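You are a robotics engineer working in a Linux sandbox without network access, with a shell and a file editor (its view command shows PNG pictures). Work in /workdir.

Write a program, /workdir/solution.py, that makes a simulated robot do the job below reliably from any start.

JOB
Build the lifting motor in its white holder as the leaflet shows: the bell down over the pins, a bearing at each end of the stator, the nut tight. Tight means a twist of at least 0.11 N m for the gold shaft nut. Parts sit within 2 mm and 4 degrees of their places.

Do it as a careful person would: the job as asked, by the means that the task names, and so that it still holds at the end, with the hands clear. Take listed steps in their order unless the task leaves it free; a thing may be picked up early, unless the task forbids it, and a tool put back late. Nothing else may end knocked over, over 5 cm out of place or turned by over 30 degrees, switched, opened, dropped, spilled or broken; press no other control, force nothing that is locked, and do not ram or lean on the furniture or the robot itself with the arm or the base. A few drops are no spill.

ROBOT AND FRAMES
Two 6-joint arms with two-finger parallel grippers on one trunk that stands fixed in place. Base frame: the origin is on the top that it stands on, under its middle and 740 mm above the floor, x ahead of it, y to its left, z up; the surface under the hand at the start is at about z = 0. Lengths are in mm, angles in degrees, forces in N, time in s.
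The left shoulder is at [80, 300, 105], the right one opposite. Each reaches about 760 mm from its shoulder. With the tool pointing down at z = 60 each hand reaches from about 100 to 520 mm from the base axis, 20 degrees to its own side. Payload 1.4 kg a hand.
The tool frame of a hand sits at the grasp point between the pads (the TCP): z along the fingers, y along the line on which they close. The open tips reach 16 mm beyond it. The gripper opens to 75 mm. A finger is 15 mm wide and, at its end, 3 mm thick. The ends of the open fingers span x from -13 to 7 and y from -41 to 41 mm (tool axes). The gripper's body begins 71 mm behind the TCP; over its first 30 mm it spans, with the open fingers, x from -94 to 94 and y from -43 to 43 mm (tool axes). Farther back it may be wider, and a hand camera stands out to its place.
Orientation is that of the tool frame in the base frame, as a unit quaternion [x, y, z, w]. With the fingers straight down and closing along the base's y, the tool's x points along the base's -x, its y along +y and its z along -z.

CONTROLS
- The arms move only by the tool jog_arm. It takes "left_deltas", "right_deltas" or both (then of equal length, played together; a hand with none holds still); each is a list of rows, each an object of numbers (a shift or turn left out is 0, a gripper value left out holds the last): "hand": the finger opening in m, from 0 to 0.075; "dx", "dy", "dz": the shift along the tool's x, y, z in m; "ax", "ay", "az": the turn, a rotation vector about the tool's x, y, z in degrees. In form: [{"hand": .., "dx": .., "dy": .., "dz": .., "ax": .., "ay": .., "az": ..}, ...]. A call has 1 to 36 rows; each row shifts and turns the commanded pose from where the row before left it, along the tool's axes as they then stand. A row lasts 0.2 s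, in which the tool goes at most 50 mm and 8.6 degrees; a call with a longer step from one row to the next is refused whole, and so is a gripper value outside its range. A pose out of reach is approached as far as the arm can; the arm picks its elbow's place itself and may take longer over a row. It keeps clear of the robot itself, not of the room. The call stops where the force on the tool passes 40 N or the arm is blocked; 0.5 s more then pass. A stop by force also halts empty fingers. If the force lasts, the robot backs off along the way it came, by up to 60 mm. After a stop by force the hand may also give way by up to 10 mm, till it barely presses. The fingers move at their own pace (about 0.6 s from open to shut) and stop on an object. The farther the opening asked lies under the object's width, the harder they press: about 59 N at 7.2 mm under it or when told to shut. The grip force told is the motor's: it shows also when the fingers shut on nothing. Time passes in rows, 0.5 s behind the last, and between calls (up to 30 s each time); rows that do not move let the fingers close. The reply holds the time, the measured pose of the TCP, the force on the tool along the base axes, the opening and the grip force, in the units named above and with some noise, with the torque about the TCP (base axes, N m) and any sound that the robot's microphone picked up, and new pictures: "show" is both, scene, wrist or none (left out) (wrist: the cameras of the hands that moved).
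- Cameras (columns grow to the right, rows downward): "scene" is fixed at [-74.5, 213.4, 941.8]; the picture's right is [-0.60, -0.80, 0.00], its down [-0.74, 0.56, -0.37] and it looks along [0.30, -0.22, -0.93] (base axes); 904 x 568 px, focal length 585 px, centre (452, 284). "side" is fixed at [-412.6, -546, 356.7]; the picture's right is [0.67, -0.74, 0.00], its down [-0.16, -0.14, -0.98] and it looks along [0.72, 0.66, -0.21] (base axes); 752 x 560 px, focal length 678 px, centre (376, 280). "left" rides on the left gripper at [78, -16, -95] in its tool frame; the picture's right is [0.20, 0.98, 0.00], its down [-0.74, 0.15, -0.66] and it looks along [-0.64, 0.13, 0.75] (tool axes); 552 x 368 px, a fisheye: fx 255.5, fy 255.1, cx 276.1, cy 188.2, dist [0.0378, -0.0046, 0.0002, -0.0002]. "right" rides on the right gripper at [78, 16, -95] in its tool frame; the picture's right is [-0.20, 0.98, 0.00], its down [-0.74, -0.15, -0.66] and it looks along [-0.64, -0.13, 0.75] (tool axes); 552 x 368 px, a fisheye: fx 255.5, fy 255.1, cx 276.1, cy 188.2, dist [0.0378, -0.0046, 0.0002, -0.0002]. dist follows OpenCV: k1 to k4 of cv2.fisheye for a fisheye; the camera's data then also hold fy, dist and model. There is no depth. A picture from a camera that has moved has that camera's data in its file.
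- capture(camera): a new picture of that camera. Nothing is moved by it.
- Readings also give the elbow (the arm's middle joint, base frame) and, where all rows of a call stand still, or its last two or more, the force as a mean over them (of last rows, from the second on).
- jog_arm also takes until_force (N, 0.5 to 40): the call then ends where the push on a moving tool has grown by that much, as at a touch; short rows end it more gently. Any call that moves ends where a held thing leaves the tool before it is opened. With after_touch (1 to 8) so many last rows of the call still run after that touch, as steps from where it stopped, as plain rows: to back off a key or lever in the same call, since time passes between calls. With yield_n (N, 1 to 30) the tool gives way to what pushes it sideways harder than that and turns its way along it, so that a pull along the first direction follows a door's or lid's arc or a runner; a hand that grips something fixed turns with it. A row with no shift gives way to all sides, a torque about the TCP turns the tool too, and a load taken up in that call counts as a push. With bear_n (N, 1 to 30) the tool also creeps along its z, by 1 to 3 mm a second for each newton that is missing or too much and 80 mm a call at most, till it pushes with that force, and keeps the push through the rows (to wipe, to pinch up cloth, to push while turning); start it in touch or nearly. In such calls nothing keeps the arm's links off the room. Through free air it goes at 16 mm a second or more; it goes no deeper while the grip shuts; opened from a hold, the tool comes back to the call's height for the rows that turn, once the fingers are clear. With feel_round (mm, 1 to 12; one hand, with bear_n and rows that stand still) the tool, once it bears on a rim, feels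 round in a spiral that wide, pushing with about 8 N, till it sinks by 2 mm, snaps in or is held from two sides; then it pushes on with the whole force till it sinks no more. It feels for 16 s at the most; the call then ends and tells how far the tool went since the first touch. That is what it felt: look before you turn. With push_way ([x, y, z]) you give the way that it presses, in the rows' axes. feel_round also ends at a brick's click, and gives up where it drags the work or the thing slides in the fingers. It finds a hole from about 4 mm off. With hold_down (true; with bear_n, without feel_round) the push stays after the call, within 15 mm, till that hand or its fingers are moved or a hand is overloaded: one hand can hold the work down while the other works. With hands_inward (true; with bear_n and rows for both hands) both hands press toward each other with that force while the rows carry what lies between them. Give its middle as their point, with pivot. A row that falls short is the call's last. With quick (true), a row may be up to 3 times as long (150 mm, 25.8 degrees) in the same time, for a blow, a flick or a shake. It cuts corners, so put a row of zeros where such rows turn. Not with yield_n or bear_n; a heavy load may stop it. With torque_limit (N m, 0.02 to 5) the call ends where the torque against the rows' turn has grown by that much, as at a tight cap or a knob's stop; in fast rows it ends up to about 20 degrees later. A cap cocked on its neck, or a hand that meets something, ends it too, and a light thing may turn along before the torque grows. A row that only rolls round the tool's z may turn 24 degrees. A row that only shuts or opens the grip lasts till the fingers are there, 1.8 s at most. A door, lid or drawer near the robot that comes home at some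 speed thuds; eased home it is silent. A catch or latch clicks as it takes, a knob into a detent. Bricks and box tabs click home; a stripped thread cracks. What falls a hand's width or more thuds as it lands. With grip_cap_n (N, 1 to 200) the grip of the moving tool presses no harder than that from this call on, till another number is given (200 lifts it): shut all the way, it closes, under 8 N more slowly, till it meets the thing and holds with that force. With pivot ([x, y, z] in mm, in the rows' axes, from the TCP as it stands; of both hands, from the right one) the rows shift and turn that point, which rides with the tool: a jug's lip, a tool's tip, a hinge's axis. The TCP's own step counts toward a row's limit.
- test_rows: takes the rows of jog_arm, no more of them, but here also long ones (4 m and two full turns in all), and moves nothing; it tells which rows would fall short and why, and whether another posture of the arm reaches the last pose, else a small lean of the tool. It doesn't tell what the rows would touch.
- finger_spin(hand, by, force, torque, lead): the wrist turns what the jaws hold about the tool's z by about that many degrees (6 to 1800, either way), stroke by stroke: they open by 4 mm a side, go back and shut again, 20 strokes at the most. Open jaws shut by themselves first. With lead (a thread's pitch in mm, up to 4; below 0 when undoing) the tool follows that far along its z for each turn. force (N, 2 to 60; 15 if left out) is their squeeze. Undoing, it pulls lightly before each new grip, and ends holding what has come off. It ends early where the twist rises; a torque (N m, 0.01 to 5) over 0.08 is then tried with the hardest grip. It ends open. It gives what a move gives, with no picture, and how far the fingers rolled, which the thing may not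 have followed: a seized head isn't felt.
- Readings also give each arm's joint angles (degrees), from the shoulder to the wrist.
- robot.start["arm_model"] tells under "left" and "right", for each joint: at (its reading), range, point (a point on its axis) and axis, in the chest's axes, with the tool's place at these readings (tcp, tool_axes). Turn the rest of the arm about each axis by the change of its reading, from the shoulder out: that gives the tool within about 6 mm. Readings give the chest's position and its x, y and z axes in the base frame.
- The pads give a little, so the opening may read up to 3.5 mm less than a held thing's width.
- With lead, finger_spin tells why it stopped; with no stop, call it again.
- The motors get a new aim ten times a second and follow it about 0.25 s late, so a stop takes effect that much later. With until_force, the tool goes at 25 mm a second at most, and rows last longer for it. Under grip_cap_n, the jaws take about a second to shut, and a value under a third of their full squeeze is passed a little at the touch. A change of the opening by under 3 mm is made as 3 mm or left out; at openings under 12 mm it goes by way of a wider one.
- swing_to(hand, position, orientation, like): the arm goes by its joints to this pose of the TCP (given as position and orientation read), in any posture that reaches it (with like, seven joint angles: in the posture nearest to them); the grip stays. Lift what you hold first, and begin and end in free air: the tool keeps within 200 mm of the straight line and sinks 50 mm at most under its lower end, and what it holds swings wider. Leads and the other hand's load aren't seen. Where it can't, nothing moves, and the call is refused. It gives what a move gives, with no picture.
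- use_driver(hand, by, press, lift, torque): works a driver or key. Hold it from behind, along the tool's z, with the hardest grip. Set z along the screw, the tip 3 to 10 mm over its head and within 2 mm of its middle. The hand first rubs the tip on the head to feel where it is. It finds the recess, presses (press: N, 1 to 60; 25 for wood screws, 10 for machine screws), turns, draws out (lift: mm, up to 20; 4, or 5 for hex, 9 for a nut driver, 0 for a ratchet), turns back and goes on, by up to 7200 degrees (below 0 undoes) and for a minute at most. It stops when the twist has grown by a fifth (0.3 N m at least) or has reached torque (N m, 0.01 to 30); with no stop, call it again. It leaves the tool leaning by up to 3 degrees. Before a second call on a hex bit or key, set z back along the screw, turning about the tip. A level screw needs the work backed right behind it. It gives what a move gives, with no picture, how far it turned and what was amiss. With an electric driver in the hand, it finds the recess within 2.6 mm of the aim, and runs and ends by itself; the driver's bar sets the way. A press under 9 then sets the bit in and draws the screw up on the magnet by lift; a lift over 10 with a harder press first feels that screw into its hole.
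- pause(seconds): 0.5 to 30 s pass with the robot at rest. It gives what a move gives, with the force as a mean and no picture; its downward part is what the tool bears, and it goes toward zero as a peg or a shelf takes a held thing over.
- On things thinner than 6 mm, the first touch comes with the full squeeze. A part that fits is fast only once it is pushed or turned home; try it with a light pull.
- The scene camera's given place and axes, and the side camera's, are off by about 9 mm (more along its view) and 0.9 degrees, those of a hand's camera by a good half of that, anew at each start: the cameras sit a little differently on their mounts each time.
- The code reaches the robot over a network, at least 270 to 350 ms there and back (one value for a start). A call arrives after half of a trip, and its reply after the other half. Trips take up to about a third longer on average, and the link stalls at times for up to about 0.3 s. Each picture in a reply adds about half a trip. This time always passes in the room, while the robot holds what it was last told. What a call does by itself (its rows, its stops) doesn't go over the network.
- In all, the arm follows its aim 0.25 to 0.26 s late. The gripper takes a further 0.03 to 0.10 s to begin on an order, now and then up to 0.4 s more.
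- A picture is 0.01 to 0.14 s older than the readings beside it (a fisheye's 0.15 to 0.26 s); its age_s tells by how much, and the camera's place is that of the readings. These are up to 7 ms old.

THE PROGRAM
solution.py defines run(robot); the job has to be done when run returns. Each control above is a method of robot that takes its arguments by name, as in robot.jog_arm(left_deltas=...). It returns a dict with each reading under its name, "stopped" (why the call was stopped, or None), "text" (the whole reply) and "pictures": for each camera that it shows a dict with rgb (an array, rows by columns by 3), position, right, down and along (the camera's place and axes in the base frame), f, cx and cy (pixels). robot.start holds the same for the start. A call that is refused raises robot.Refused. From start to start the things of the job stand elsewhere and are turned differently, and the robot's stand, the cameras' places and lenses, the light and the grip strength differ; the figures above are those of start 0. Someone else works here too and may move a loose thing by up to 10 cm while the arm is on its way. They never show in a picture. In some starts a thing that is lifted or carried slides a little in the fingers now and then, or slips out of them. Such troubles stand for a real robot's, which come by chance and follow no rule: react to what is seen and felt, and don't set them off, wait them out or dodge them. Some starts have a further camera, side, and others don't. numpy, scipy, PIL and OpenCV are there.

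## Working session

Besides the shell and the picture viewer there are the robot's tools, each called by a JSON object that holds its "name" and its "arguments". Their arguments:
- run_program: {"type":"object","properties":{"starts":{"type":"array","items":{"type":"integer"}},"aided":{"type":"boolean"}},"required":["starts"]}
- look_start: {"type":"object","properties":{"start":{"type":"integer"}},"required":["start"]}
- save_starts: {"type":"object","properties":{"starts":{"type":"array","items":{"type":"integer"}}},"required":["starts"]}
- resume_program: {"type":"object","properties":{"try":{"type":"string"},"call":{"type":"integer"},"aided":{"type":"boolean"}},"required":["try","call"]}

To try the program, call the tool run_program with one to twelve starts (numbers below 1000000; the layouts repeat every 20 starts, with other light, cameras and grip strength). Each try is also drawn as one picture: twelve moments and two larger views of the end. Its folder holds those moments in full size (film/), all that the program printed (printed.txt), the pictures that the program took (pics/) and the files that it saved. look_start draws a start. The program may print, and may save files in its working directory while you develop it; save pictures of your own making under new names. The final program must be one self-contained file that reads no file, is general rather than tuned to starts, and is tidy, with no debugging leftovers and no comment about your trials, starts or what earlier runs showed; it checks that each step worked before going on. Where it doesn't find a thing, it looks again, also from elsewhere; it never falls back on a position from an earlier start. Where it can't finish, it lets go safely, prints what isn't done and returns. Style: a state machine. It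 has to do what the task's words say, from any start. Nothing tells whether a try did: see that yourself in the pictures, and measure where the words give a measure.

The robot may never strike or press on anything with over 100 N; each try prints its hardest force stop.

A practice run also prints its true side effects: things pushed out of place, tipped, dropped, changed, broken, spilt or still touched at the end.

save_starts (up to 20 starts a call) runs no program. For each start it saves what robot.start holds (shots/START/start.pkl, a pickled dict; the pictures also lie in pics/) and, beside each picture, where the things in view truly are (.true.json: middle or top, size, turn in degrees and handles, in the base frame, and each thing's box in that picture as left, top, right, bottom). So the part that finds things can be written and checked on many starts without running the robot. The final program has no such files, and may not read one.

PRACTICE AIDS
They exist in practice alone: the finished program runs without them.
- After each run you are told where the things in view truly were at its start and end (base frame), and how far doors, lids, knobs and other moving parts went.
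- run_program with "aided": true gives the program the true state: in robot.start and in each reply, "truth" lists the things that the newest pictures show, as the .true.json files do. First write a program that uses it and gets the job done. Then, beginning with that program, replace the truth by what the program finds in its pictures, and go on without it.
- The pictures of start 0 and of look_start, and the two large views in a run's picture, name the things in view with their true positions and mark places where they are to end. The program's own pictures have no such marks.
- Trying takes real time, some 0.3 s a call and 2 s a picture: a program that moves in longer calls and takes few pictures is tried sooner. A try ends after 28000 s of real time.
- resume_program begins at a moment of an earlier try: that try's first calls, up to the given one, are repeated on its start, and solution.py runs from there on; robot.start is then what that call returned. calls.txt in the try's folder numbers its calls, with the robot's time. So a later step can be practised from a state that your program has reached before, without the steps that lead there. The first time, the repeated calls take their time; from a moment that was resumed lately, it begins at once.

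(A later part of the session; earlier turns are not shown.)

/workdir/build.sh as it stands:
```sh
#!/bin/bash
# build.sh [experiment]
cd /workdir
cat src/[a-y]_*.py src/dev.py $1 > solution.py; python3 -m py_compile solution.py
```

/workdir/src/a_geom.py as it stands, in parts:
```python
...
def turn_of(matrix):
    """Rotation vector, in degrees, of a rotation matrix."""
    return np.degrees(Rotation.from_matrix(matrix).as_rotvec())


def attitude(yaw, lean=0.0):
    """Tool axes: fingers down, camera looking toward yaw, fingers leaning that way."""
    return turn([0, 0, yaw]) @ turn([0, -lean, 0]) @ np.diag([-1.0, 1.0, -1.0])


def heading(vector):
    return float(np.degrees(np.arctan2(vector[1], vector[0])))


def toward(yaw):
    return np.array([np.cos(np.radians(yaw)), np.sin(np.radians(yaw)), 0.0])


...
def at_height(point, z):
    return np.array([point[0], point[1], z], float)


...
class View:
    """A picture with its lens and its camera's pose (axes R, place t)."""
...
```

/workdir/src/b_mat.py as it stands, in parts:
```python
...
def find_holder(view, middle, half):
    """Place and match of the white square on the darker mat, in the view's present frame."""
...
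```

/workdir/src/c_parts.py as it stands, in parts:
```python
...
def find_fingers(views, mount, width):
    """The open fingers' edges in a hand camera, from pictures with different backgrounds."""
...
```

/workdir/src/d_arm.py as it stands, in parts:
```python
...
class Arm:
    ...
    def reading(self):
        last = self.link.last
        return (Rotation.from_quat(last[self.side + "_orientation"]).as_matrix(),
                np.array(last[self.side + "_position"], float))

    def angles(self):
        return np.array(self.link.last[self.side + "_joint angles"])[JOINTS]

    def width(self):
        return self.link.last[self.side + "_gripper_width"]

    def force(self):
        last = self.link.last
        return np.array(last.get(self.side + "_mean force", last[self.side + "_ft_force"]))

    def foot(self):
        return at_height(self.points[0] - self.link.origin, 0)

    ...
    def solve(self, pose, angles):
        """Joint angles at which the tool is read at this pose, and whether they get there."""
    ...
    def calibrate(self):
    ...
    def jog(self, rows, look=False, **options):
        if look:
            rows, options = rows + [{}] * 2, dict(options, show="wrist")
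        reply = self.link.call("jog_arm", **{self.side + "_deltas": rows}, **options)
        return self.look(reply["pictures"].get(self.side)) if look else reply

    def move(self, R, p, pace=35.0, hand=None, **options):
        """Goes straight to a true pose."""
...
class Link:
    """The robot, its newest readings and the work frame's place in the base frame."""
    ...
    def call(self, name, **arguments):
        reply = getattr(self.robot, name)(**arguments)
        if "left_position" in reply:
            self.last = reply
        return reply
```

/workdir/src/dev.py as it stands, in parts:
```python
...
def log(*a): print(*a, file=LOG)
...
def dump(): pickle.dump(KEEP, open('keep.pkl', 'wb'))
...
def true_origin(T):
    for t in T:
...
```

```bash
cd /workdir && cat src/c_parts.py src/d_arm.py src/dev.py
```

```text
# ---------------------------------------------------------------- recognising the parts

BRIGHT, BLUE = np.full(3, 1 / 3), np.array([-0.5, -0.5, 1.0])
RED, GOLD = np.array([1.0, -0.5, -0.5]), np.array([0.5, 0.5, -1.3])
PALE = np.array([0.0, 0.5, 0.5])
ROUND, FAR, NEAR = (-174, 174), (100, 260), (-70, 70)


class Kind:
    """A round part: its size, how it is gripped and the circles that show on it.

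    A circle is (radius, height over the part's foot, the colour that grows outward across
    it, the arc that shows in degrees from the side that faces the camera).
    """

    def __init__(self, name, radius, height, top, tips, circles):
        self.name, self.radius, self.height, self.top = name, radius, height, top
        self.tips, self.circles = tips, circles


BELL = Kind("bell", radius=29.0, height=48.0, top=24.0, tips=11.0, circles=[
    (29.15, 24.55, -RED, FAR), (28.65, 0.85, -RED, NEAR),
    (26.95, 23.4, RED, ROUND), (25.15, 22.85, PALE, ROUND)])
BEARING = Kind("bearing", radius=11.0, height=7.0, top=7.0, tips=0.5, circles=[
    (9.5, 6.83, -BLUE, ROUND), (5.78, 6.83, BLUE, ROUND)])
STATOR = Kind("stator", radius=22.4, height=31.0, top=31.0, tips=21.0, circles=[
    (22.4, 31.05, BRIGHT, FAR), (23.28, 14.85, -RED, NEAR), (11.1, 30.1, BRIGHT, ROUND)])
NUT = Kind("nut", radius=13.3, height=16.0, top=16.0, tips=6.0, circles=[
    (13.1, 15.6, -GOLD, FAR), (4.1, 16.0, GOLD, ROUND),
    (13.28, 6.9, -GOLD, (35, 85)), (13.28, 6.9, -GOLD, (-85, -35))])
RING = Kind("holder", radius=36.0, height=15.0, top=15.0, tips=0.0, circles=[
    (36.05, 15.03, -BRIGHT, ROUND), (29.2, 13.45, BRIGHT, ROUND)])


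class Seen:
    """A part's foot, its axis, and the share of its outline that fits the picture."""

    def __init__(self, kind, foot, axis=UP, quality=0.0):
        self.kind, self.foot, self.axis, self.quality = kind, np.array(foot, float), axis, quality

    def tilt(self):
        return float(np.degrees(np.arccos(np.clip(self.axis[2], -1, 1))))

    def axes(self):
        return tip_over(self.axis)

    def middle(self):
        return self.foot + self.axis * self.kind.top


def tip_over(axis):
    """The shortest turn that takes the vertical to this axis."""
    return turn(unit(np.cross(UP, axis)) * np.degrees(np.arccos(np.clip(axis[2], -1, 1))))


def circle_samples(radius, z, colour, arc, facing, spacing=1.5, middle=(0, 0)):
    count = int(np.clip(np.radians(arc[1] - arc[0]) * radius / spacing, 8, 40))
    a = np.radians(facing + np.linspace(*arc, count))
    points = np.c_[middle[0] + radius * np.cos(a), middle[1] + radius * np.sin(a), np.full(count, z)]
    return points, np.c_[-np.sin(a), np.cos(a), 0 * a], np.tile(colour, (count, 1))


def outline(view, seen, screws=False):
    """Points, ways and colours of the edges that a part shows to a camera, in its own axes."""
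    facing = heading((view.t - seen.foot) @ seen.axes())
    pieces = [circle_samples(*circle, facing) for circle in seen.kind.circles]
    if screws and seen.kind is STATOR:
        first = phase(view, seen, BRIGHT, (16, 17, 18, 19), STATOR.top, 4)[0]
        pieces += [circle_samples(2.6, STATOR.top, -BRIGHT, ROUND, 0, 1.3, 17.5 * toward(first + a))
                   for a in (0, 90, 180, 270)]
    return [np.concatenate(column) for column in zip(*pieces)]


def phase(view, seen, colour, radii, z, count):
    """Direction and strength of a pattern that repeats count times round a part's axis."""
    a = np.radians(np.arange(0, 360, 3))
    ring = np.concatenate([np.c_[r * np.cos(a), r * np.sin(a), 0 * a + z] for r in radii])
    values = sample(view.colour, view.project(seen.foot + ring @ seen.axes().T)) @ colour
    wave = (values * np.exp(1j * count * np.tile(a, len(radii)))).mean()
    return float(np.degrees(np.angle(wave)) / count), float(abs(wave))


def find_edges(image, pixels, along, colours, reach):
    """Which edge samples show within reach pixels, where they show, and their normals."""
    cut, steps, normal = profiles(image, pixels, along, reach + 0.5, 0.8)
    rise = np.einsum("nsc,nc->ns", cut[:, 2:] - cut[:, :-2], colours)
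    offset, height, _ = peaks(rise, steps[1:-1])
    return (height > 0.025) & (np.abs(offset) < reach - 0.3), pixels + normal * offset[:, None], normal


def edge_score(view, pixels, along, colours, blur):
    """How well the picture has these edges; pixels has a leading axis of trial placings."""
    normal = np.stack([-along[..., 1], along[..., 0]], -1)
    image = cv2.GaussianBlur(view.colour, (0, 0), blur)
    rise = sample(image, pixels + blur * normal) - sample(image, pixels - blur * normal)
    return np.clip((rise * colours).sum(-1), -0.1, 0.2).mean(-1)


def slide_to_edges(view, seen, span):
    """Shifts a part, level, by up to span mm to where its outline fits the picture best."""
    points, ways, colours = outline(view, seen)
    points, ways = points @ seen.axes().T, ways @ seen.axes().T
    foot = seen.foot
    for half, step, blur in ((span, 1.0, 1.5), (1.0, 0.5, 0.8)):
        shifts = np.arange(-half, half + 0.01, step)
        feet = foot + np.stack(np.meshgrid(shifts, shifts, [0.0]), -1).reshape(-1, 3)
        along = unit(view.project(foot + points + 0.1 * ways) - view.project(foot + points))
        foot = feet[edge_score(view, view.project(feet[:, None] + points), along, colours, blur).argmax()]
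    return Seen(seen.kind, foot, seen.axis)


def fit_part(view, seen, play, tilt_play, frame=np.eye(3), about=None, reaches=(3, 2, 1.5)):
    """Fits a part's pose to the picture's edges.

    It is expected as about (else as seen), give or take play mm along the frame's axes and
    tilt_play degrees round them.
    """
    about = about or seen
    spread = np.r_[np.broadcast_to(play, 3), np.broadcast_to(tilt_play, 3)]
    start = tip_over(about.axis)

    def pose(x):
        axes = turn(frame @ x[3:]) @ start
        return about.middle() + frame @ x[:3] - axes[:, 2] * seen.kind.top, axes

    x = np.r_[(seen.middle() - about.middle()) @ frame, np.degrees(np.cross(about.axis, seen.axis)) @ frame]
    for stage, reach in enumerate(reaches):
        foot, axes = pose(x)
        now = Seen(seen.kind, foot, axes[:, 2])
        points, ways, colours = outline(view, now, screws=stage > 0)
        points, ways = (v @ now.axes().T @ axes for v in (points, ways))
        pixels = view.project(foot + points @ axes.T)
        along = unit(view.project(foot + (points + 0.1 * ways) @ axes.T) - pixels)
        found, edges, normal = find_edges(view.colour, pixels, along, colours, reach)
        found &= view.inside(pixels, 3)

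        def misses(v):
            foot, axes = pose(v)
            off = ((view.project(foot + points[found] @ axes.T) - edges[found]) * normal[found]).sum(1)
            return np.r_[np.sign(off) * np.sqrt(np.log1p((off / 0.4) ** 2)) * 0.6, v / spread]

        x = least_squares(misses, x, x_scale=np.minimum(spread, 1), max_nfev=12).x
    foot, axes = pose(x)
    off = ((view.project(foot + points @ axes.T) - edges) * normal).sum(1)
    return Seen(seen.kind, foot, axes[:, 2], float((found & (np.abs(off) < 0.7)).mean()))


def colour_mask(colour, kind):
    r, g, b = np.moveaxis(colour, -1, 0)
    if kind is BELL:
        return (r > 1.9 * g) & (r > 1.9 * b) & (r > 0.3)
    if kind is BEARING:
        return (b > 1.3 * r) & (b > 1.2 * g) & (b > 0.4)
    if kind is NUT:
        return (b < 0.47 * r) & (b < 0.62 * g) & (g > 0.5 * r) & (r > 0.45)
    return colour.mean(-1) < 0.5


def proposals(view, kind, middle, half, level, count):
    """Places, best first, where a patch of the part's colour and size lies alone."""
    colour, grid = view.from_above(view.colour, middle, half, 1.5, level + kind.top)
    mask = (colour_mask(colour, kind) & view.inside(view.project(grid), 2)).astype(np.float32)
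    reach = int(kind.radius * 1.7 / 1.5) + 3
    distance = 1.5 * np.hypot(*np.mgrid[-reach:reach + 1, -reach:reach + 1])
    disc = distance < kind.radius
    around = (distance > kind.radius * 1.25) & (distance < 1.5 * reach)
    score = cv2.filter2D(mask, -1, (disc / disc.sum() - 1.3 * around / around.sum()).astype(np.float32))
    best = (score == cv2.dilate(score, np.ones((reach, reach)))) & (score > 0.12)
    places = []
    for place in grid[best][np.argsort(-score[best])]:
        if len(places) < count and all(apart(place, other) > kind.radius for other in places):
            places.append(at_height(place, level))
    return places


def find_parts(view, kind, middle, half, level, count=6):
    """Upright parts of a kind that may stand at this level round a place, best first."""
    found = []
    for place in proposals(view, kind, middle, half, level, count):
        seen = slide_to_edges(view, Seen(kind, place), 3 if kind in (BEARING, NUT) else 8)
        found.append(fit_part(view, seen, (5, 5, 0.1), 0.3))
    return sorted(found, key=lambda seen: -seen.quality)


def spoke_angle(view, bell):
    """Direction of one of the bell's six spokes, and how clearly they show."""
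    return phase(view, bell, RED, (12, 14, 16, 18, 20), 4.0, 6)


# ---------------------------------------------------------------- the fingers

TIP = 14.0
# A finger's outline in the tool's axes; y counts outward from its pad.
FINGER_EDGE = np.array([[-17.75, 0, 0], [-4.67, 0, 13.82], [5.89, 0, 13.83],
                        [5.89, 2.77, 13.83], [6.12, 4.68, 2.0]])


def finger_outline(width, side):
    corners = FINGER_EDGE.copy()
    corners[:, 1] = side * (width / 2 + corners[:, 1])
    shares = [np.linspace(0.15, 0.85, 8)] * 2 + [np.array([0.35, 0.5, 0.65]), np.linspace(0.15, 0.85, 8)]
    pieces = [(a + (b - a) * s[:, None], np.tile(side * unit(b - a), (len(s), 1)))
              for a, b, s in zip(corners[:-1], corners[1:], shares)]
    return [np.concatenate(column) for column in zip(*pieces)]


def find_fingers(views, mount, width):
    """The open fingers' edges in a hand camera, from pictures with different backgrounds."""
    view = views[0]
    image = np.mean([v.colour for v in views], 0).astype(np.float32)
    shifts = np.stack(np.meshgrid(*[np.arange(-30.0, 31)] * 2), -1).reshape(-1, 1, 2)
    blurred = cv2.GaussianBlur(image, (0, 0), 1.2) @ BRIGHT.astype(np.float32)
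    found = []
    for side in (-1, 1):
        points, ways = finger_outline(width, side)
        pixels = view.lens((points - mount[1]) @ mount[0])
        along = unit(view.lens((points + 0.1 * ways - mount[1]) @ mount[0]) - pixels)
        step = 1.5 * np.stack([-along[:, 1], along[:, 0]], 1)
        fall = sample(blurred, pixels + shifts - step) - sample(blurred, pixels + shifts + step)
        pixels = pixels + shifts[np.clip(fall, -0.1, 0.4).mean(1).argmax()]
        ok, edges, normal = find_edges(image, pixels, along, np.tile(-BRIGHT, (len(points), 1)), 2.5)
        if ok.mean() < 0.7:
            return None
        found.append((points[ok], edges[ok], normal[ok]))
    return (view.lens, *[np.concatenate(column) for column in zip(*found)])


def finger_misses(fingers, R, t):
    lens, points, edges, normal = fingers
    off = ((lens((points - t) @ R) - edges) * normal).sum(1)
    return np.sign(off) * np.sqrt(np.log1p((off / 0.6) ** 2))


# ---------------------------------------------------------------- an arm that calibrates itself

JOINTS = [0, 1, 3, 4, 5, 6]
# Unknowns of an arm: six joint offsets, shift of its foot, turn and shift of its camera.
SPREAD = np.array([0.6, 0.6, 1.0, 3, 2, 2, 20, 20, 4, 0.6, 0.6, 0.6, 5, 5, 7])


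class Arm:
    def __init__(self, link, side):
        self.link, self.side = link, side
        start = link.robot.start
        model = start["arm_model"][side]
        chest = np.array(start["chest axes"], float).T
        self.axes = unit(np.array(model["axis"], float)[JOINTS]) @ chest.T
        self.points = np.array(model["point"])[JOINTS] @ chest.T + start["chest position"]
        self.zero = np.array(model["at"])[JOINTS]
        self.limits = np.array(model["range"])[JOINTS]
        self.rest = self.reading()
        camera = View(start["pictures"][side])
        self.mount = self.rest[0].T @ camera.R, self.rest[0].T @ (camera.t - self.rest[1])
        self.errors = np.zeros(len(SPREAD))
        self.looks = []
        self.finger_views = []
        self.rest_error = np.eye(3), np.zeros(3)

    # -- readings and model

    def reading(self):
        last = self.link.last
        return (Rotation.from_quat(last[self.side + "_orientation"]).as_matrix(),
                np.array(last[self.side + "_position"], float))

    def angles(self):
        return np.array(self.link.last[self.side + "_joint angles"])[JOINTS]

    def width(self):
        return self.link.last[self.side + "_gripper_width"]

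    def force(self):
        last = self.link.last
        return np.array(last.get(self.side + "_mean force", last[self.side + "_ft_force"]))

    def foot(self):
        return at_height(self.points[0] - self.link.origin, 0)

    def chain(self, angles):
        """Joint axes, points on them and the tool's pose, as they are read at these angles."""
        R, t, axes, points = np.eye(3), np.zeros(3), [], []
        for axis, point, Q in zip(self.axes, self.points, turn(self.axes * (angles - self.zero)[:, None])):
            axes.append(R @ axis)
            points.append(R @ point + t)
            R, t = R @ Q, t + R @ (point - Q @ point)
        return np.array(axes), np.array(points), (R @ self.rest[0], R @ self.rest[1] + t)

    def solve(self, pose, angles):
        """Joint angles at which the tool is read at this pose, and whether they get there."""
        for _ in range(25):
            axes, points, (R, p) = self.chain(angles)
            miss = np.r_[3 * turn_of(pose[0] @ R.T), pose[1] - p]
            if np.abs(miss).max() < 0.02:
                return angles, True
            J = np.vstack([3 * axes.T, np.radians(np.cross(axes, p - points)).T])
            step = np.linalg.solve(J.T @ J + 0.003 * np.eye(6), J.T @ miss)
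            angles = angles + step * min(1.0, 20 / np.abs(step).max())
        return angles, False

    def bent(self, pose, axes, points, errors):
        """The true pose, in the work frame, of a pose that is read on this chain."""
        R, p = pose
        for Q, point in zip(turn(axes * errors[:6, None])[::-1], points[::-1]):
            R, p = Q @ R, point + Q @ (p - point)
        return R, p + errors[6:9] - self.link.origin

    def true_mount(self, errors=None):
        errors = self.errors if errors is None else errors
        return self.mount[0] @ turn(errors[9:12]), self.mount[1] + self.mount[0] @ errors[12:]

    def true_pose(self, pose, angles):
        R, p = self.bent(pose, *self.chain(angles)[:2], self.errors)
        return self.rest_error[0] @ R, p + self.rest_error[1]

    def pose(self):
        """Best knowledge of the tool's true pose."""
        return self.true_pose(self.reading(), self.angles())

    def to_read(self, R, p):
        """The reading and the joint angles that go with a true pose; None if out of reach."""
        pose, angles = (R, p + self.link.origin), self.angles()
        for _ in range(4):
            angles, reached = self.solve(pose, angles)
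            Rt, pt = self.true_pose(pose, angles)
            pose = R @ Rt.T @ pose[0], pose[1] + p - pt
        inside = (angles > self.limits[:, 0] + 1).all() and (angles < self.limits[:, 1] - 1).all()
        return (pose, angles) if reached and inside else None

    # -- looking

    def look_misses(self, look, errors):
        R, p = self.bent(look["read"], look["axes"], look["points"], errors)
        Rm, pm = self.true_mount(errors)
        return np.r_[turn_of(look["R"] @ (R @ Rm).T), look["t"] - (p + R @ pm)]

    def calibrate(self):
        looks = self.looks[:-12][::3] + self.looks[-12:]

        def misses(errors):
            rows = [look["weight"] @ self.look_misses(look, errors) for look in looks]
            rows += [finger_misses(seen, *self.true_mount(errors)) for seen in self.finger_views]
            return np.concatenate(rows + [errors / SPREAD])

        self.errors = least_squares(misses, self.errors, x_scale=SPREAD, max_nfev=6).x

    def look(self, picture=None):
        """A picture of the hand's camera with its true pose; the arm's model learns from it."""
        view = View(picture or self.link.call("capture", camera=self.side)["pictures"][self.side])
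        read = view.R @ self.mount[0].T, self.reading()[1]
        axes, points, _ = self.chain(self.angles())
        Rm, pm = self.true_mount()
        R, p = self.true_pose(read, self.angles())
        view.R, view.t = R @ Rm, p + R @ pm
        information = self.lock(view)
        view.locked = information is not None
        if not view.locked:
            view.R, view.t = R @ Rm, p + R @ pm
            view.tool = R, p
            return view
        slack = np.diag([0.12, 0.12, 0.15, 0.5, 0.5, 0.5]) ** 2
        doubt = np.linalg.inv(information + 1e-4 * np.eye(6))
        look = dict(read=read, axes=axes, points=points, R=view.R, t=view.t,
                    weight=np.linalg.cholesky(np.linalg.inv(slack + doubt)).T)
        if self.looks and np.abs(points - self.looks[-1]["points"]).max() < 12:
            self.looks.pop()
        self.looks.append(look)
        self.calibrate()
        left = doubt @ np.linalg.solve(slack + doubt, self.look_misses(look, self.errors))
        view.R, view.t = turn(-left[:3]) @ view.R, view.t - left[3:]
        Rm, pm = self.true_mount()
        view.tool = view.R @ Rm.T, view.t - view.R @ Rm.T @ pm
        R, p = self.bent(self.reading(), axes, points, self.errors)
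        self.rest_error = view.tool[0] @ R.T, view.tool[1] - p
        return view

    def lock(self, view):
        if not self.looks:
            return lock_from_holder(view, (70, 70), self.link.rng)
        R, t = view.R, view.t
        for searching in (False, True):
            view.R, view.t = R, t
            if searching:
                search_mat(view, at_height(t, 0), (1, 1, 1, 4, 4, 3), self.link.rng)
            count, share, information = lock_on_mat(view)
            if count > 40 and share > 0.55 and np.linalg.norm(view.t - t) < 18:
                return information
        return None

    # -- moving

    def rows(self, start, end, pace=35.0):
        """Rows that take the commanded pose as far as from one reading to another."""
        spin, shift = turn_of(start[0].T @ end[0]), end[1] - start[1]
        n = int(max(1, np.ceil(np.linalg.norm(shift) / pace), np.ceil(np.linalg.norm(spin) / 7)))
        steps = [(start[0] @ turn(spin * i / n)).T @ shift / n / 1000 for i in range(n)]
        return [dict(zip(("dx", "dy", "dz", "ax", "ay", "az"), map(float, (*step, *(spin / n)))))
                for step in steps]

    def jog(self, rows, look=False, **options):
        if look:
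            rows, options = rows + [{}] * 2, dict(options, show="wrist")
        reply = self.link.call("jog_arm", **{self.side + "_deltas": rows}, **options)
        return self.look(reply["pictures"].get(self.side)) if look else reply

    def move(self, R, p, pace=35.0, hand=None, **options):
        """Goes straight to a true pose."""
        goal = self.to_read(R, np.asarray(p, float))
        if goal is None:
            raise Trouble(f"the {self.side} hand can't reach {np.round(p)}")
        rows = self.rows(self.reading(), goal[0], pace)
        if hand is not None:
            rows[0]["hand"] = hand / 1000
        return self.jog(rows, **options)


class Trouble(Exception):
    """A step did not work."""


class Link:
    """The robot, its newest readings and the work frame's place in the base frame."""

    def __init__(self, robot):
        self.robot, self.last = robot, robot.start
        self.origin = np.zeros(3)
        self.rng = np.random.default_rng(0)

    def call(self, name, **arguments):
        reply = getattr(self.robot, name)(**arguments)
        if "left_position" in reply:
            self.last = reply
        return reply


# ---- development only
import pickle, os, sys, time, traceback
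np.set_printoptions(precision=2, suppress=True, linewidth=200)
LOG = open('log.txt', 'w', buffering=1) if os.path.exists('.link') else sys.stdout
KEEP = []
def log(*a): print(*a, file=LOG)
def keep(tag, arm, view, **k):
    KEEP.append(dict(tag=tag, side=arm.side if arm else None, view=dict(view.__dict__, grey=None, colour=None), last={a: b for a, b in arm.link.last.items() if a not in ('pictures', 'text')} if arm else None,
                     origin=arm.link.origin if arm else None, mount=arm.true_mount() if arm else None, nominal=arm.mount if arm else None, **k))
def dump(): pickle.dump(KEEP, open('keep.pkl', 'wb'))
def truth(link, name):
    T = [t for t in link.robot.start['truth'] if t['name'] == name]
    return [np.array(t['centre']) - true_origin(link.robot.start['truth']) for t in T]
def true_origin(T):
    for t in T:
        if t['name'] == 'spring clamp': return np.array([t['centre'][0] - 297, t['centre'][1] - 499, 0])
        if t['name'] == 'silver thumb nut': return np.array([t['centre'][0] + 30, t['centre'][1] + 535, 0])
```

```bash
cd /workdir && cat exp.py load.py mont.py t_parts.py t_scene.py; ls runs runs/004_start19 | head -40
```

```text
def run(robot):
    try: go(robot)
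    except Exception: traceback.print_exc()
    dump()
def go(robot):
    link=Link(robot);v=View(robot.start['pictures']['scene']);link.origin,_=find_holder(v,(250,0),(150,250))
    A={s:Arm(link,s) for s in('left','right')}
    def see(a,tag,yaw,lean,p,**k):
        try: v=a.move(attitude(yaw,lean),p,look=True,**k)
        except Trouble as e: log(e);return
        log(tag,a.side,v.locked,v.tool[1]-p,turn_of(v.tool[0]@attitude(yaw,lean).T),a.errors,a.rest_error[1]);keep(tag,a,v)
    def orbit(a,tag,c,top):
        az=heading(c-a.foot())
        for dy,lean,back,up in ((0,0,0,30),(0,0,-50,30),(0,25,50,8),(-60,0,0,25),(-60,20,50,10),(60,0,0,25),(60,20,50,10),(0,30,70,0),(0,0,0,80)):
            a.move(a.pose()[0],at_height(a.pose()[1],top+55))
            p=at_height(c,top+16+up)-back*toward(az+dy)
            try: a.move(attitude(az+dy,lean),at_height(p,top+55))
            except Trouble as e: log(e);continue
            see(a,tag,az+dy,lean,p)
    for s,a in A.items():
        az=heading(-a.foot());sg=1 if s=='left' else -1
        a.move(attitude(-sg*20),a.foot()+[200,-sg*60,140])
        for dy in (0,-70,-35,35,70,0): see(a,'cal',az+dy,0,np.array([0,0,100.])-30*toward(az))
        see(a,'cal',az,25,np.array([0,0,90.])-60*toward(az));see(a,'cal',az,-15,np.array([0,0,90.])-50*toward(az))
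        for w in (75,60,45,30,15,0):
            a.jog([{'hand':w/1000}]+[{}]*3);see(a,'fing',az,0,np.array([60,sg*90,45.]));KEEP[-1]['w']=a.width()
        a.jog([{'hand':.075}]);a.move(attitude(az),[60,sg*90,110])
        if s=='left':
            orbit(a,'bearing',truth(link,'ball bearing')[1],27);orbit(a,'nut',truth(link,'gold shaft nut')[0],36);orbit(a,'bell',truth(link,'red motor bell')[0],48)
        else: orbit(a,'stator',truth(link,'wound stator')[0],31);orbit(a,'holder',np.zeros(3),14)
        a.move(attitude(-sg*20),a.foot()+[200,-sg*40,140])
    L,R=A['left'],A['right']
    for yaw in (-60,-10,30):
        see(L,'crossL',yaw,0,np.array([20,70,50.]))
        see(R,'crossR',70,40,np.array([-10,-50,50.]))
    v=View(link.call('capture',camera='scene')['pictures']['scene']);keep('scene',L,v)
import glob
for _f in sorted(glob.glob('/workdir/src/[a-y]_*.py'))+['/workdir/src/dev.py']:
    exec(compile(open(_f).read(),_f,'exec'))
import json
def save(n,a): cv2.imwrite('/workdir/pics/'+n,np.ascontiguousarray(a[...,::-1]) if a.ndim==3 else a)
def kept(run):
    K=pickle.load(open(glob.glob(f'/workdir/runs/{run}/keep.pkl')[0],'rb'))
    for k in K:
        v=View.__new__(View);v.__dict__.update(k['view']);v.grey=np.log(v.rgb.astype(np.float32).mean(2)+8);k['view']=v
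        v.colour=(v.rgb/140).astype(np.float32)
        if run.startswith('004') and k['tag']!='scene': v.t=v.t-[.3,1.4,0];v.tool=(v.tool[0],v.tool[1]-[.3,1.4,0])
        R,t=v.R,v.t;lock_on_mat(v,(2,));v.R,v.t=R,t
    return K
def tile(ims,cols):
    h=max(i.shape[0] for i in ims);w=max(i.shape[1] for i in ims);W=np.zeros((h*((len(ims)+cols-1)//cols),w*cols,3),np.uint8)
    for k,i in enumerate(ims):
        if i.ndim==2: i=np.dstack([i]*3)
        W[(k//cols)*h:(k//cols)*h+i.shape[0],(k%cols)*w:(k%cols)*w+i.shape[1]]=i
    return W
def zoom(v,mid,half,sc,curves=(),label=None,gamma=1,img=None):
    u0,v0=mid[0]-half,mid[1]-half;M=np.array([[sc,0,-u0*sc],[0,sc,-v0*sc]],float)
    a=cv2.warpAffine(v.rgb if img is None else img,M,(int(2*half*sc),)*2,flags=cv2.INTER_CUBIC)
    if gamma!=1: a=(255*(a/255.)**gamma).astype(np.uint8)
    cols=[(0,255,0),(0,255,255),(255,0,255),(255,255,0),(255,255,255)]
    for i,c in enumerate(curves):
        for p in (np.reshape(c,(-1,2))-[u0,v0])*sc: cv2.circle(a,(int(p[0]*16),int(p[1]*16)),12,cols[i%5],-1,cv2.LINE_AA,4)
    if label: cv2.putText(a,str(label),(3,14),0,.5,(255,255,0),1,cv2.LINE_AA)
    return a
def circ(c,r,n=40,R=np.eye(3)):
    a=np.linspace(0,2*np.pi,n,endpoint=False);return np.asarray(c,float)+np.c_[r*np.cos(a),r*np.sin(a),0*a]@R.T
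import sys
from PIL import Image, ImageDraw
# mont.py out cols scale files...
out,cols,sc=sys.argv[1],int(sys.argv[2]),float(sys.argv[3])
ims=[]
for f in sys.argv[4:]:
    crop=None
    if '@' in f: f,c=f.split('@');crop=tuple(map(int,c.split(',')))
    im=Image.open(f).convert('RGB')
    if crop: im=im.crop(crop)
    im=im.resize((int(im.width*sc),int(im.height*sc)),Image.BICUBIC)
    ImageDraw.Draw(im).text((3,3),'/'.join(f.split('/')[-3:]).replace('/pics','')[-34:],fill=(255,255,0));ims.append(im)
w=max(i.width for i in ims);h=max(i.height for i in ims)
W=Image.new('RGB',(w*cols,h*((len(ims)+cols-1)//cols)))
for k,i in enumerate(ims): W.paste(i,((k%cols)*w,(k//cols)*h))
W.save(out)
from load import *
KD=dict(bearing=(BEARING,20),nut=(NUT,20),bell=(BELL,0),stator=(STATOR,0))
for run,C in (('004_start19',dict(bearing=(36,174),nut=(49,222),bell=(-62,106),stator=(-142,-174))),('004_start2',dict(bearing=(106,185),nut=(98,234),bell=(-105,112),stator=(5,-256)))):
    K=kept(run)
    for n,(kind,lev) in KD.items():
        A=[];t0=time.time()
        for k in [k for k in K if k['tag']==n]:
            v=k['view'];F=find_parts(v,kind,C[n],(40,40),lev)
            if not F: print('  none');continue
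            s=F[0];fr=fit_part(v,s,10,10);A.append(np.r_[s.foot[:2],s.quality,fr.foot[2]-lev,np.degrees(fr.axis[:2]),spoke_angle(v,s) if kind is BELL else (0,0)])
        A=np.array(A);print(run,n,'%.2fs'%((time.time()-t0)/len(A)),np.median(A[:,:2],0));A[:,:2]-=np.median(A[:,:2],0);print(A.T[:8 if kind is BELL else 6])
    for side in ('left','right'):
        ks=[k for k in K if k['side']==side and k['tag']=='cal'];m=ks[0]['nominal'];f=find_fingers([k['view'] for k in ks[:3]],m,74.9)
        r=least_squares(lambda x:np.r_[finger_misses(f,m[0]@turn(x[:3]),m[1]+m[0]@x[3:]),x/SPREAD[9:]],np.zeros(6));print(side,len(f[1]),r.x,r.cost,([k for k in K if k['side']==side][-2]['mount'][1]-m[1])@m[0])
from load import *
rng=np.random.default_rng(0)
for s in range(20):
    d=pickle.load(open(f'shots/{s}/start.pkl','rb'));T=json.load(open(f'shots/{s}/pics/000_scene.true.json'))['things']
    v=View(d['pictures']['scene']);p,m=find_holder(v,(250,0),(150,250));v.t=v.t-p;t0=time.time()
    i=lock_from_holder(v,(10,10),rng);print(s,p-true_origin(T),'%.2f'%m,i is not None,lock_on_mat(v)[:2],'%.1f'%(time.time()-t0))
runs:
002_start0
003_start10
003_start19
003_start2
004_start19
004_start2

runs/004_start19:
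calls.txt
film
film.png
keep.pkl
log.txt
pics
printed.txt
solution.py
```

View /workdir/start0/pics/000_scene.png

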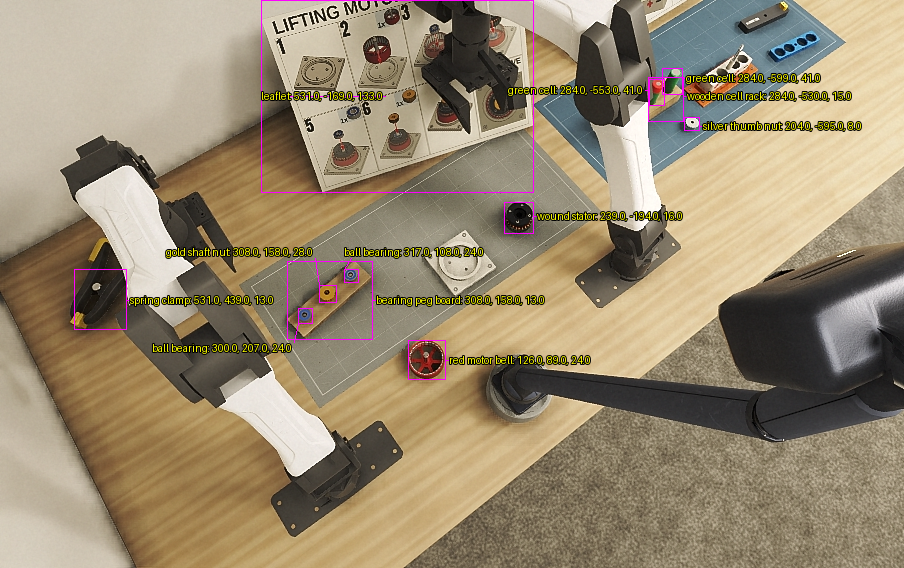

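View /workdir/start0/pics/000_side.png

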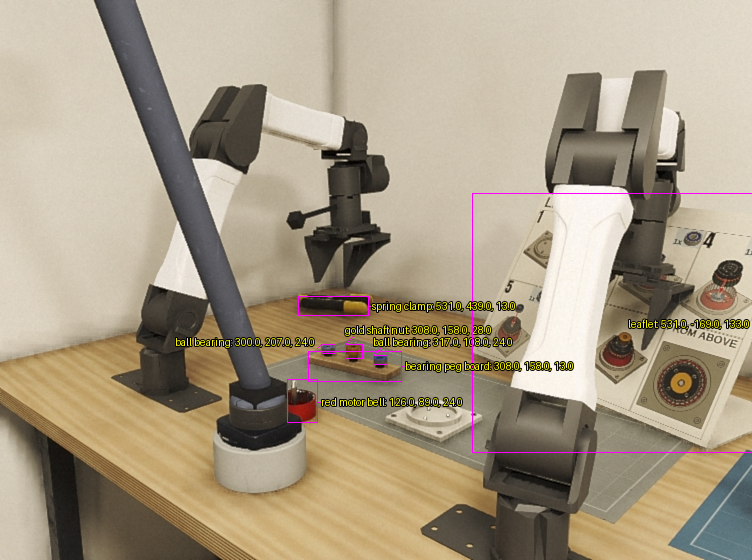

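```bash
cd /workdir && cat shots/0/pics/000_scene.true.json | head -c 3500; echo; cat runs/004_start19/log.txt | head -20; cat runs/004_start19/calls.txt | head -8; python3 mont.py pics/m.png 3 0.62 shots/{1,3,6,7,12,19}/pics/000_scene.png
```

```text
{"time_s": 0.0, "things": [{"name": "red motor bell", "centre": [126.0, 89.0, 24.0], "size": [58.0, 58.0, 48.0], "yaw": 170.0, "tilt": 0, "foot_top_z": [0.0, 48.0], "box": [408, 340, 445, 379]}, {"name": "ball bearing", "centre": [300.0, 207.0, 24.0], "size": [22.0, 22.0, 7.0], "yaw": -81.0, "tilt": 0, "foot_top_z": [20.0, 27.0], "box": [298, 308, 312, 323]}, {"name": "wound stator", "centre": [239.0, -194.0, 16.0], "size": [50.0, 50.0, 31.0], "yaw": 83.0, "tilt": 0, "foot_top_z": [0.0, 31.0], "box": [504, 202, 533, 233]}, {"name": "ball bearing", "centre": [317.0, 108.0, 24.0], "size": [22.0, 22.0, 7.0], "yaw": -81.0, "tilt": 0, "foot_top_z": [20.0, 27.0], "box": [344, 269, 358, 282]}, {"name": "gold shaft nut", "centre": [308.0, 158.0, 28.0], "size": [27.0, 27.0, 16.0], "yaw": 99.0, "tilt": 0, "foot_top_z": [20.0, 36.0], "box": [319, 285, 336, 302]}, {"name": "leaflet", "centre": [531.0, -169.0, 133.0], "size": [420.0, 193.0, 265.0], "yaw": -105.0, "tilt": 0, "foot_top_z": [0.0, 265.0], "box": [261, 0, 533, 192]}, {"name": "bearing peg board", "centre": [308.0, 158.0, 13.0], "size": [150.0, 44.0, 26.0], "yaw": -81.0, "tilt": 0, "foot_top_z": [0.0, 26.0], "box": [287, 261, 372, 339]}, {"name": "spring clamp", "centre": [531.0, 439.0, 13.0], "size": [152.0, 43.0, 23.0], "yaw": 125.0, "tilt": 1, "foot_top_z": [0.0, 26.0], "handles": [[570.0, 421.0, 12.0]], "box": [74, 269, 126, 329]}, {"name": "green cell", "centre": [284.0, -461.0, 41.0], "size": [21.0, 21.0, 70.0], "yaw": 90.0, "tilt": 180, "foot_top_z": [6.0, 76.0]}, {"name":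 "green cell", "centre": [284.0, -507.0, 41.0], "size": [21.0, 21.0, 70.0], "yaw": 90.0, "tilt": 0, "foot_top_z": [6.0, 76.0]}, {"name": "wooden cell rack", "centre": [284.0, -530.0, 15.0], "size": [180.0, 44.0, 30.0], "yaw": -90.0, "tilt": 0, "foot_top_z": [0.0, 30.0], "box": [648, 77, 683, 121]}, {"name": "green cell", "centre": [284.0, -553.0, 41.0], "size": [21.0, 21.0, 70.0], "yaw": 90.0, "tilt": 0, "foot_top_z": [6.0, 76.0], "box": [649, 79, 664, 105]}, {"name": "green cell", "centre": [284.0, -599.0, 41.0], "size": [21.0, 21.0, 70.0], "yaw": 90.0, "tilt": 180, "foot_top_z": [6.0, 76.0], "box": [662, 68, 682, 94]}, {"name": "silver thumb nut", "centre": [204.0, -595.0, 8.0], "size": [25.0, 25.0, 16.0], "yaw": 90.0, "tilt": 0, "foot_top_z": [0.0, 16.0], "box": [684, 117, 699, 130]}]}
cal left True [17.43  6.78  1.05] [-0.01 -0.55 -1.07] [-0.04 -0.04 -0.14 -0.27  0.53 -1.07 21.41  6.59  0.4  -0.02 -0.02  0.06  1.18  0.98  0.09] [0.01 0.   0.01]
cal left True [ 3.42  5.09 -3.68] [1.35 0.52 0.5 ] [-0.02 -0.11  0.01  0.14  0.63 -0.93 24.26  8.36  0.16 -0.43 -0.24 -0.01 -2.03  0.82  0.91] [ 0.02  0.07 -0.22]
cal left True [-1.66  0.28  2.15] [-0.74 -0.35 -1.43] [-0.14 -0.   -0.16  0.19  0.65 -1.11 23.21  8.2   0.45 -0.39 -0.25  0.01 -2.55  0.69  1.21] [-0.89 -0.47  0.01]
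cal left True [-0.77 -0.19 -1.24] [ 0.28  0.41 -0.02] [ 0.04 -0.1   0.09  0.03  0.59 -1.03 23.68  8.22  1.16 -0.37 -0.19  0.02 -1.88  0.46  1.09] [-0.38 -0.11  0.31]
cal left True [-0.36 -1.   -0.28] [ 0.04  0.1  -0.2 ] [ 0.1  -0.    0.22 -0.26  0.51 -1.02 23.51  8.91  1.68 -0.31 -0.14  0.06 -1.68  1.16  0.39] [-0.18 -0.02  0.59]
cal left True [3.08 2.04 1.13] [-0.53 -0.46  1.08] [ 0.09 -0.03  0.24 -0.25  0.51 -1.   23.59  8.82  1.71 -0.32 -0.14  0.07 -1.53  1.1   0.53] [0.99 0.57 0.13]
cal left True [-1.03 -0.14 -4.9 ] [ 0.45  0.79 -0.47] [ 0.02 -0.02  0.87 -0.88  0.52 -1.08 23.36  8.6   0.49 -0.32 -0.14  0.09 -1.54  3.75 -2.56] [ 0.44  0.58 -0.2 ]
the left hand can't reach [-32.  39.  90.]
fing left True [-4.54 -2.79  2.95] [-0.79 -0.69  0.19] [ 0.1  -0.11  0.75 -0.65  0.5  -1.01 24.02  8.59 -0.67 -0.35 -0.14  0.07 -1.51  3.92 -2.64] [ 0.21 -0.59  0.91]
fing left True [ 0.13 -0.65 -0.03] [-0.03  0.2  -0.37] [ 0.13 -0.15  0.74 -0.6   0.49 -0.99 24.25  8.59 -1.05 -0.35 -0.14  0.08 -1.52  3.97 -2.65] [ 0.17 -0.81  0.76]
fing left True [ 0.81 -0.36  0.29] [ 0.07 -0.02 -0.36] [ 0.1  -0.17  0.82 -0.66  0.5  -1.02 24.15  8.39 -0.7  -0.35 -0.14  0.07 -1.53  3.9  -2.58] [ 0.13 -0.7   0.92]
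fing left True [0.8  0.23 0.21] [ 0.29 -0.06 -0.03] [ 0.11 -0.12  0.71 -0.6   0.5  -1.   24.09  8.59 -1.   -0.35 -0.15  0.07 -1.5   3.98 -2.69] [ 0.23 -0.61  0.81]
fing left True [ 0.42  0.63 -0.9 ] [ 0.33 -0.01  0.06] [ 0.1  -0.09  0.69 -0.61  0.5  -1.02 23.97  8.63 -0.94 -0.35 -0.14  0.07 -1.51  3.98 -2.72] [ 0.33 -0.46  0.83]
fing left True [ 0.35  0.61 -1.02] [ 0.32 -0.02  0.07] [ 0.11 -0.04  0.6  -0.58  0.5  -1.   23.89  8.86 -1.13 -0.35 -0.14  0.08 -1.46  4.04 -2.82] [ 0.58 -0.38  0.79]
bearing left True [-0.11 -1.6   3.81] [-0.49 -0.55 -0.09] [ 0.06 -0.01  0.62 -0.61  0.48 -1.05 23.69  8.65 -0.88 -0.38 -0.17  0.07 -1.5   4.07 -3.01] [-0.1  -1.07  1.64]
bearing left True [ 1.8  -0.42  2.17] [-0.06 -0.15  0.28] [ 0.08 -0.11  0.71 -0.61  0.46 -1.03 24.08  8.45 -0.86 -0.4  -0.19  0.06 -1.5   4.04 -2.95] [ 0.11 -0.85  1.27]
bearing left True [-0.2   0.36  2.85] [ 0.08 -0.79 -0.45] [ 0.16  0.05  0.73 -0.79  0.46 -0.96 24.08  9.16  0.78 -0.41 -0.19  0.05 -1.47  3.64 -2.65] [ 0.11 -0.35  0.71]
bearing left True [ 0.01 -0.3   1.51] [-0.04  0.13  0.22] [ 0.13  0.07  0.84 -0.9   0.41 -0.97 24.05  9.17  1.57 -0.45 -0.16  0.07 -1.54  3.44 -2.5 ] [0.12 0.05 0.69]
bearing left True [-0.41 -1.14  4.14] [ 0.01 -0.79 -0.58] [ 0.08  0.03  1.03 -1.08  0.35 -1.03 23.86  8.98  2.91 -0.44 -0.11  0.12 -1.58  3.1  -1.88] [ 0.   -0.6   1.06]
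bearing left True [ 2.07 -0.64  1.87] [-0.57 -0.12  0.29] [ 0.06  0.04  0.95 -1.11  0.27 -1.06 23.52  9.16  2.38 -0.38 -0.07  0.16 -1.62  3.59 -2.2 ] [ 0.63 -0.4   1.39]
1 1.8 s jog_arm
2 4.3 s jog_arm
3 8.0 s jog_arm
4 10.4 s jog_arm
5 14.0 s jog_arm
6 16.7 s jog_arm
7 20.1 s jog_arm
8 22.4 s jog_arm
```

View /workdir/pics/m.png

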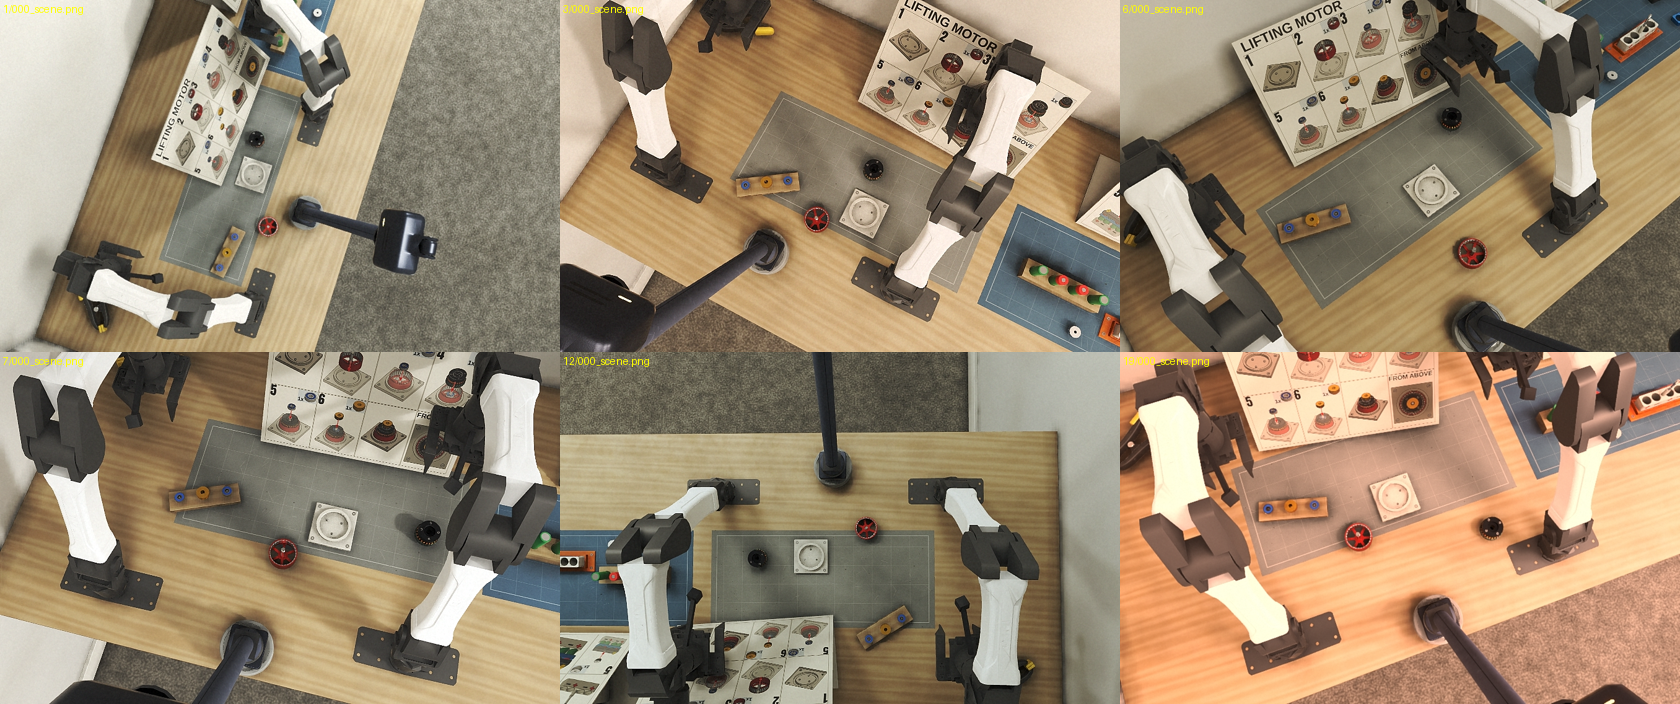

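```bash
cd /workdir && cat > t_lay.py <<'E'
from load import *
for s in range(20):
    T=json.load(open(f'shots/{s}/pics/000_scene.true.json'))['things']
    for c in ('side','left','right'):
        for t in json.load(open(f'shots/{s}/pics/000_{c}.true.json'))['things']:
            if not any(u['name']==t['name'] and u['centre']==t['centre'] for u in T): T.append(t)
    o=true_origin(T)
    g=lambda n:[(tuple((np.array(t['centre'])-o)[:2].astype(int).tolist()),int(t['yaw'])) for t in T if t['name']==n]
    print(s,o[:2],'bell',g('red motor bell'),'stat',g('wound stator'),'board',g('bearing peg board'),'leaf',g('leaflet'))
E
python3 t_lay.py
```

```text
0 [234. -60.] bell [((-108, 149), 170)] stat [((5, -134), 83)] board [((74, 218), -81)] leaf [((297, -109), -105)]
1 [184. -60.] bell [((-91, 133), -113)] stat [((24, -104), 92)] board [((0, 242), -98)] leaf [((170, -151), -92), ((304, -670), -90)]
2 [284. -10.] bell [((-105, 112), -45)] stat [((60, -190), 129)] board [((98, 234), -80)] leaf [((321, 72), -84), ((304, -670), -90)]
3 [ 184. -160.] bell [((-66, 93), 41)] stat [((103, 26), -45)] board [((-43, 237), -57)] leaf [((329, -78), -95)]
4 [284. -60.] bell [((-22, 123), 8)] stat [((-124, -142), -153)] board [((8, 276), -122)] leaf [((277, -40), -91)]
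5 [184. -10.] bell [((46, 137), 174)] stat [((-116, -76), -150)] board [((88, 271), -62)] leaf [((230, -131), -79), ((304, -670), -90)]
6 [ 284. -110.] bell [((-163, 22), -59)] stat [((108, -144), -138)] board [((87, 245), -109)] leaf [((299, -10), -96)]
7 [ 284. -110.] bell [((-86, 88), -55)] stat [((27, -193), 137)] board [((-2, 280), -68)] leaf [((261, -9), -89)]
8 [ 284. -110.] bell [((-42, 150), 52)] stat [((-65, -99), -13)] board [((55, 260), -88)] leaf [((266, -3), -93)]
9 [ 284. -160.] bell [((-87, 146), 141)] stat [((-61, -118), 103)] board [((28, 244), -106)] leaf [((324, -126), -98)]
10 [284. -10.] bell [((-180, 40), -113)] stat [((95, -257), 155)] board [((97, 174), -102)] leaf [((271, -144), -93), ((304, -670), -90)]
11 [ 284. -110.] bell [((44, 116), -36)] stat [((-36, -151), -159)] board [((-28, 250), -89)] leaf [((283, -99), -73)]
12 [234. -60.] bell [((-75, 147), -51)] stat [((5, -141), 168)] board [((185, 196), -58)] leaf [((267, -143), -86)]
13 [ 284. -110.] bell [((-43, 101), -116)] stat [((61, -117), -76)] board [((-40, 264), -120)] leaf [((280, -162), -74)]
14 [234. -10.] bell [((-28, 148), -20)] stat [((-35, -159), -14)] board [((169, 230), -122)] leaf [((232, -103), -82), ((304, -670), -90)]
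15 [234.  40.] bell [((-140, 29), 40)] stat [((4, -179), -123)] board [((87, 109), -78)] leaf [((325, -37), -88), ((304, -670), -90)]
16 [234. -10.] bell [((-118, 7), -12)] stat [((-156, -75), -170)] board [((158, 152), -87)] leaf [((331, -118), -86), ((304, -670), -90)]
17 [ 234. -110.] bell [((-109, 163), 148)] stat [((-157, -31), 128)] board [((119, 146), -110)] leaf [((347, -19), -91)]
18 [284. -10.] bell [((-26, 149), -83)] stat [((-162, -95), -3)] board [((12, 281), -110)] leaf [((216, -135), -83), ((304, -670), -90)]
19 [284. -10.] bell [((-62, 106), 135)] stat [((-142, -174), -125)] board [((49, 222), -105)] leaf [((266, 32), -100), ((304, -670), -90)]
```

```bash
cd /workdir && cat > exp.py <<'E'
def run(robot):
    try: go(robot)
    except Exception: traceback.print_exc()
    dump()
def go(robot):
    link=Link(robot);v=View(robot.start['pictures']['scene']);link.origin,_=find_holder(v,(250,0),(150,250))
    a=Arm(link,'left');az=heading(-a.foot())
    a.move(attitude(-20),a.foot()+[200,-60,140])
    V=[a.move(attitude(az+dy),np.array([0,0,100.])-30*toward(az),look=True) for dy in (0,-50,50,0)]
    a.finger_views.append(find_fingers(V,a.mount,a.width()));a.calibrate()
    r=link.call('test_rows',left_deltas=[{'dz':.01}]);print({k:v for k,v in r.items() if k!='truth'})
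    r=link.call('test_rows',left_deltas=[{'dz':.01},{'dx':.3},{'dx':.1}]);print({k:v for k,v in r.items() if k!='truth'})
    r=link.call('test_rows',left_deltas=[{'dx':-.3}]);print({k:v for k,v in r.items() if k!='truth'})
    R=attitude(az);p=np.array([0,90,60.])
    a.move(R,p,look=True)
    def q(): return a.solve(a.reading(),a.angles())[0]
    q0=q();p0=a.reading()[1];R0=a.reading()[0]
    for ax in ('dy','dx','dz'):
        for sg in (1,-1,-1,1):
            for i in range(6):
                a.jog([{ax:sg*.0007}]);log(ax,sg,(a.reading()[1]-p0)@R0,q()-q0,a.force())
    a.jog([{'hand':.02}]+[{}]*3)
    for z in (30,22): v=a.move(R,at_height(p,z),look=True);v=a.move(R,at_height(p,z),look=True)
    for i in range(14):
        v=a.jog([{'dz':.0015}],look=True);log('touch',v.tool[1],a.reading()[1],turn_of(v.tool[0]@R.T),a.force(),a.errors[9:])
    a.jog([{'dz':-.04}]*2)
E
./build.sh exp.py
```

```text
(no output)
```

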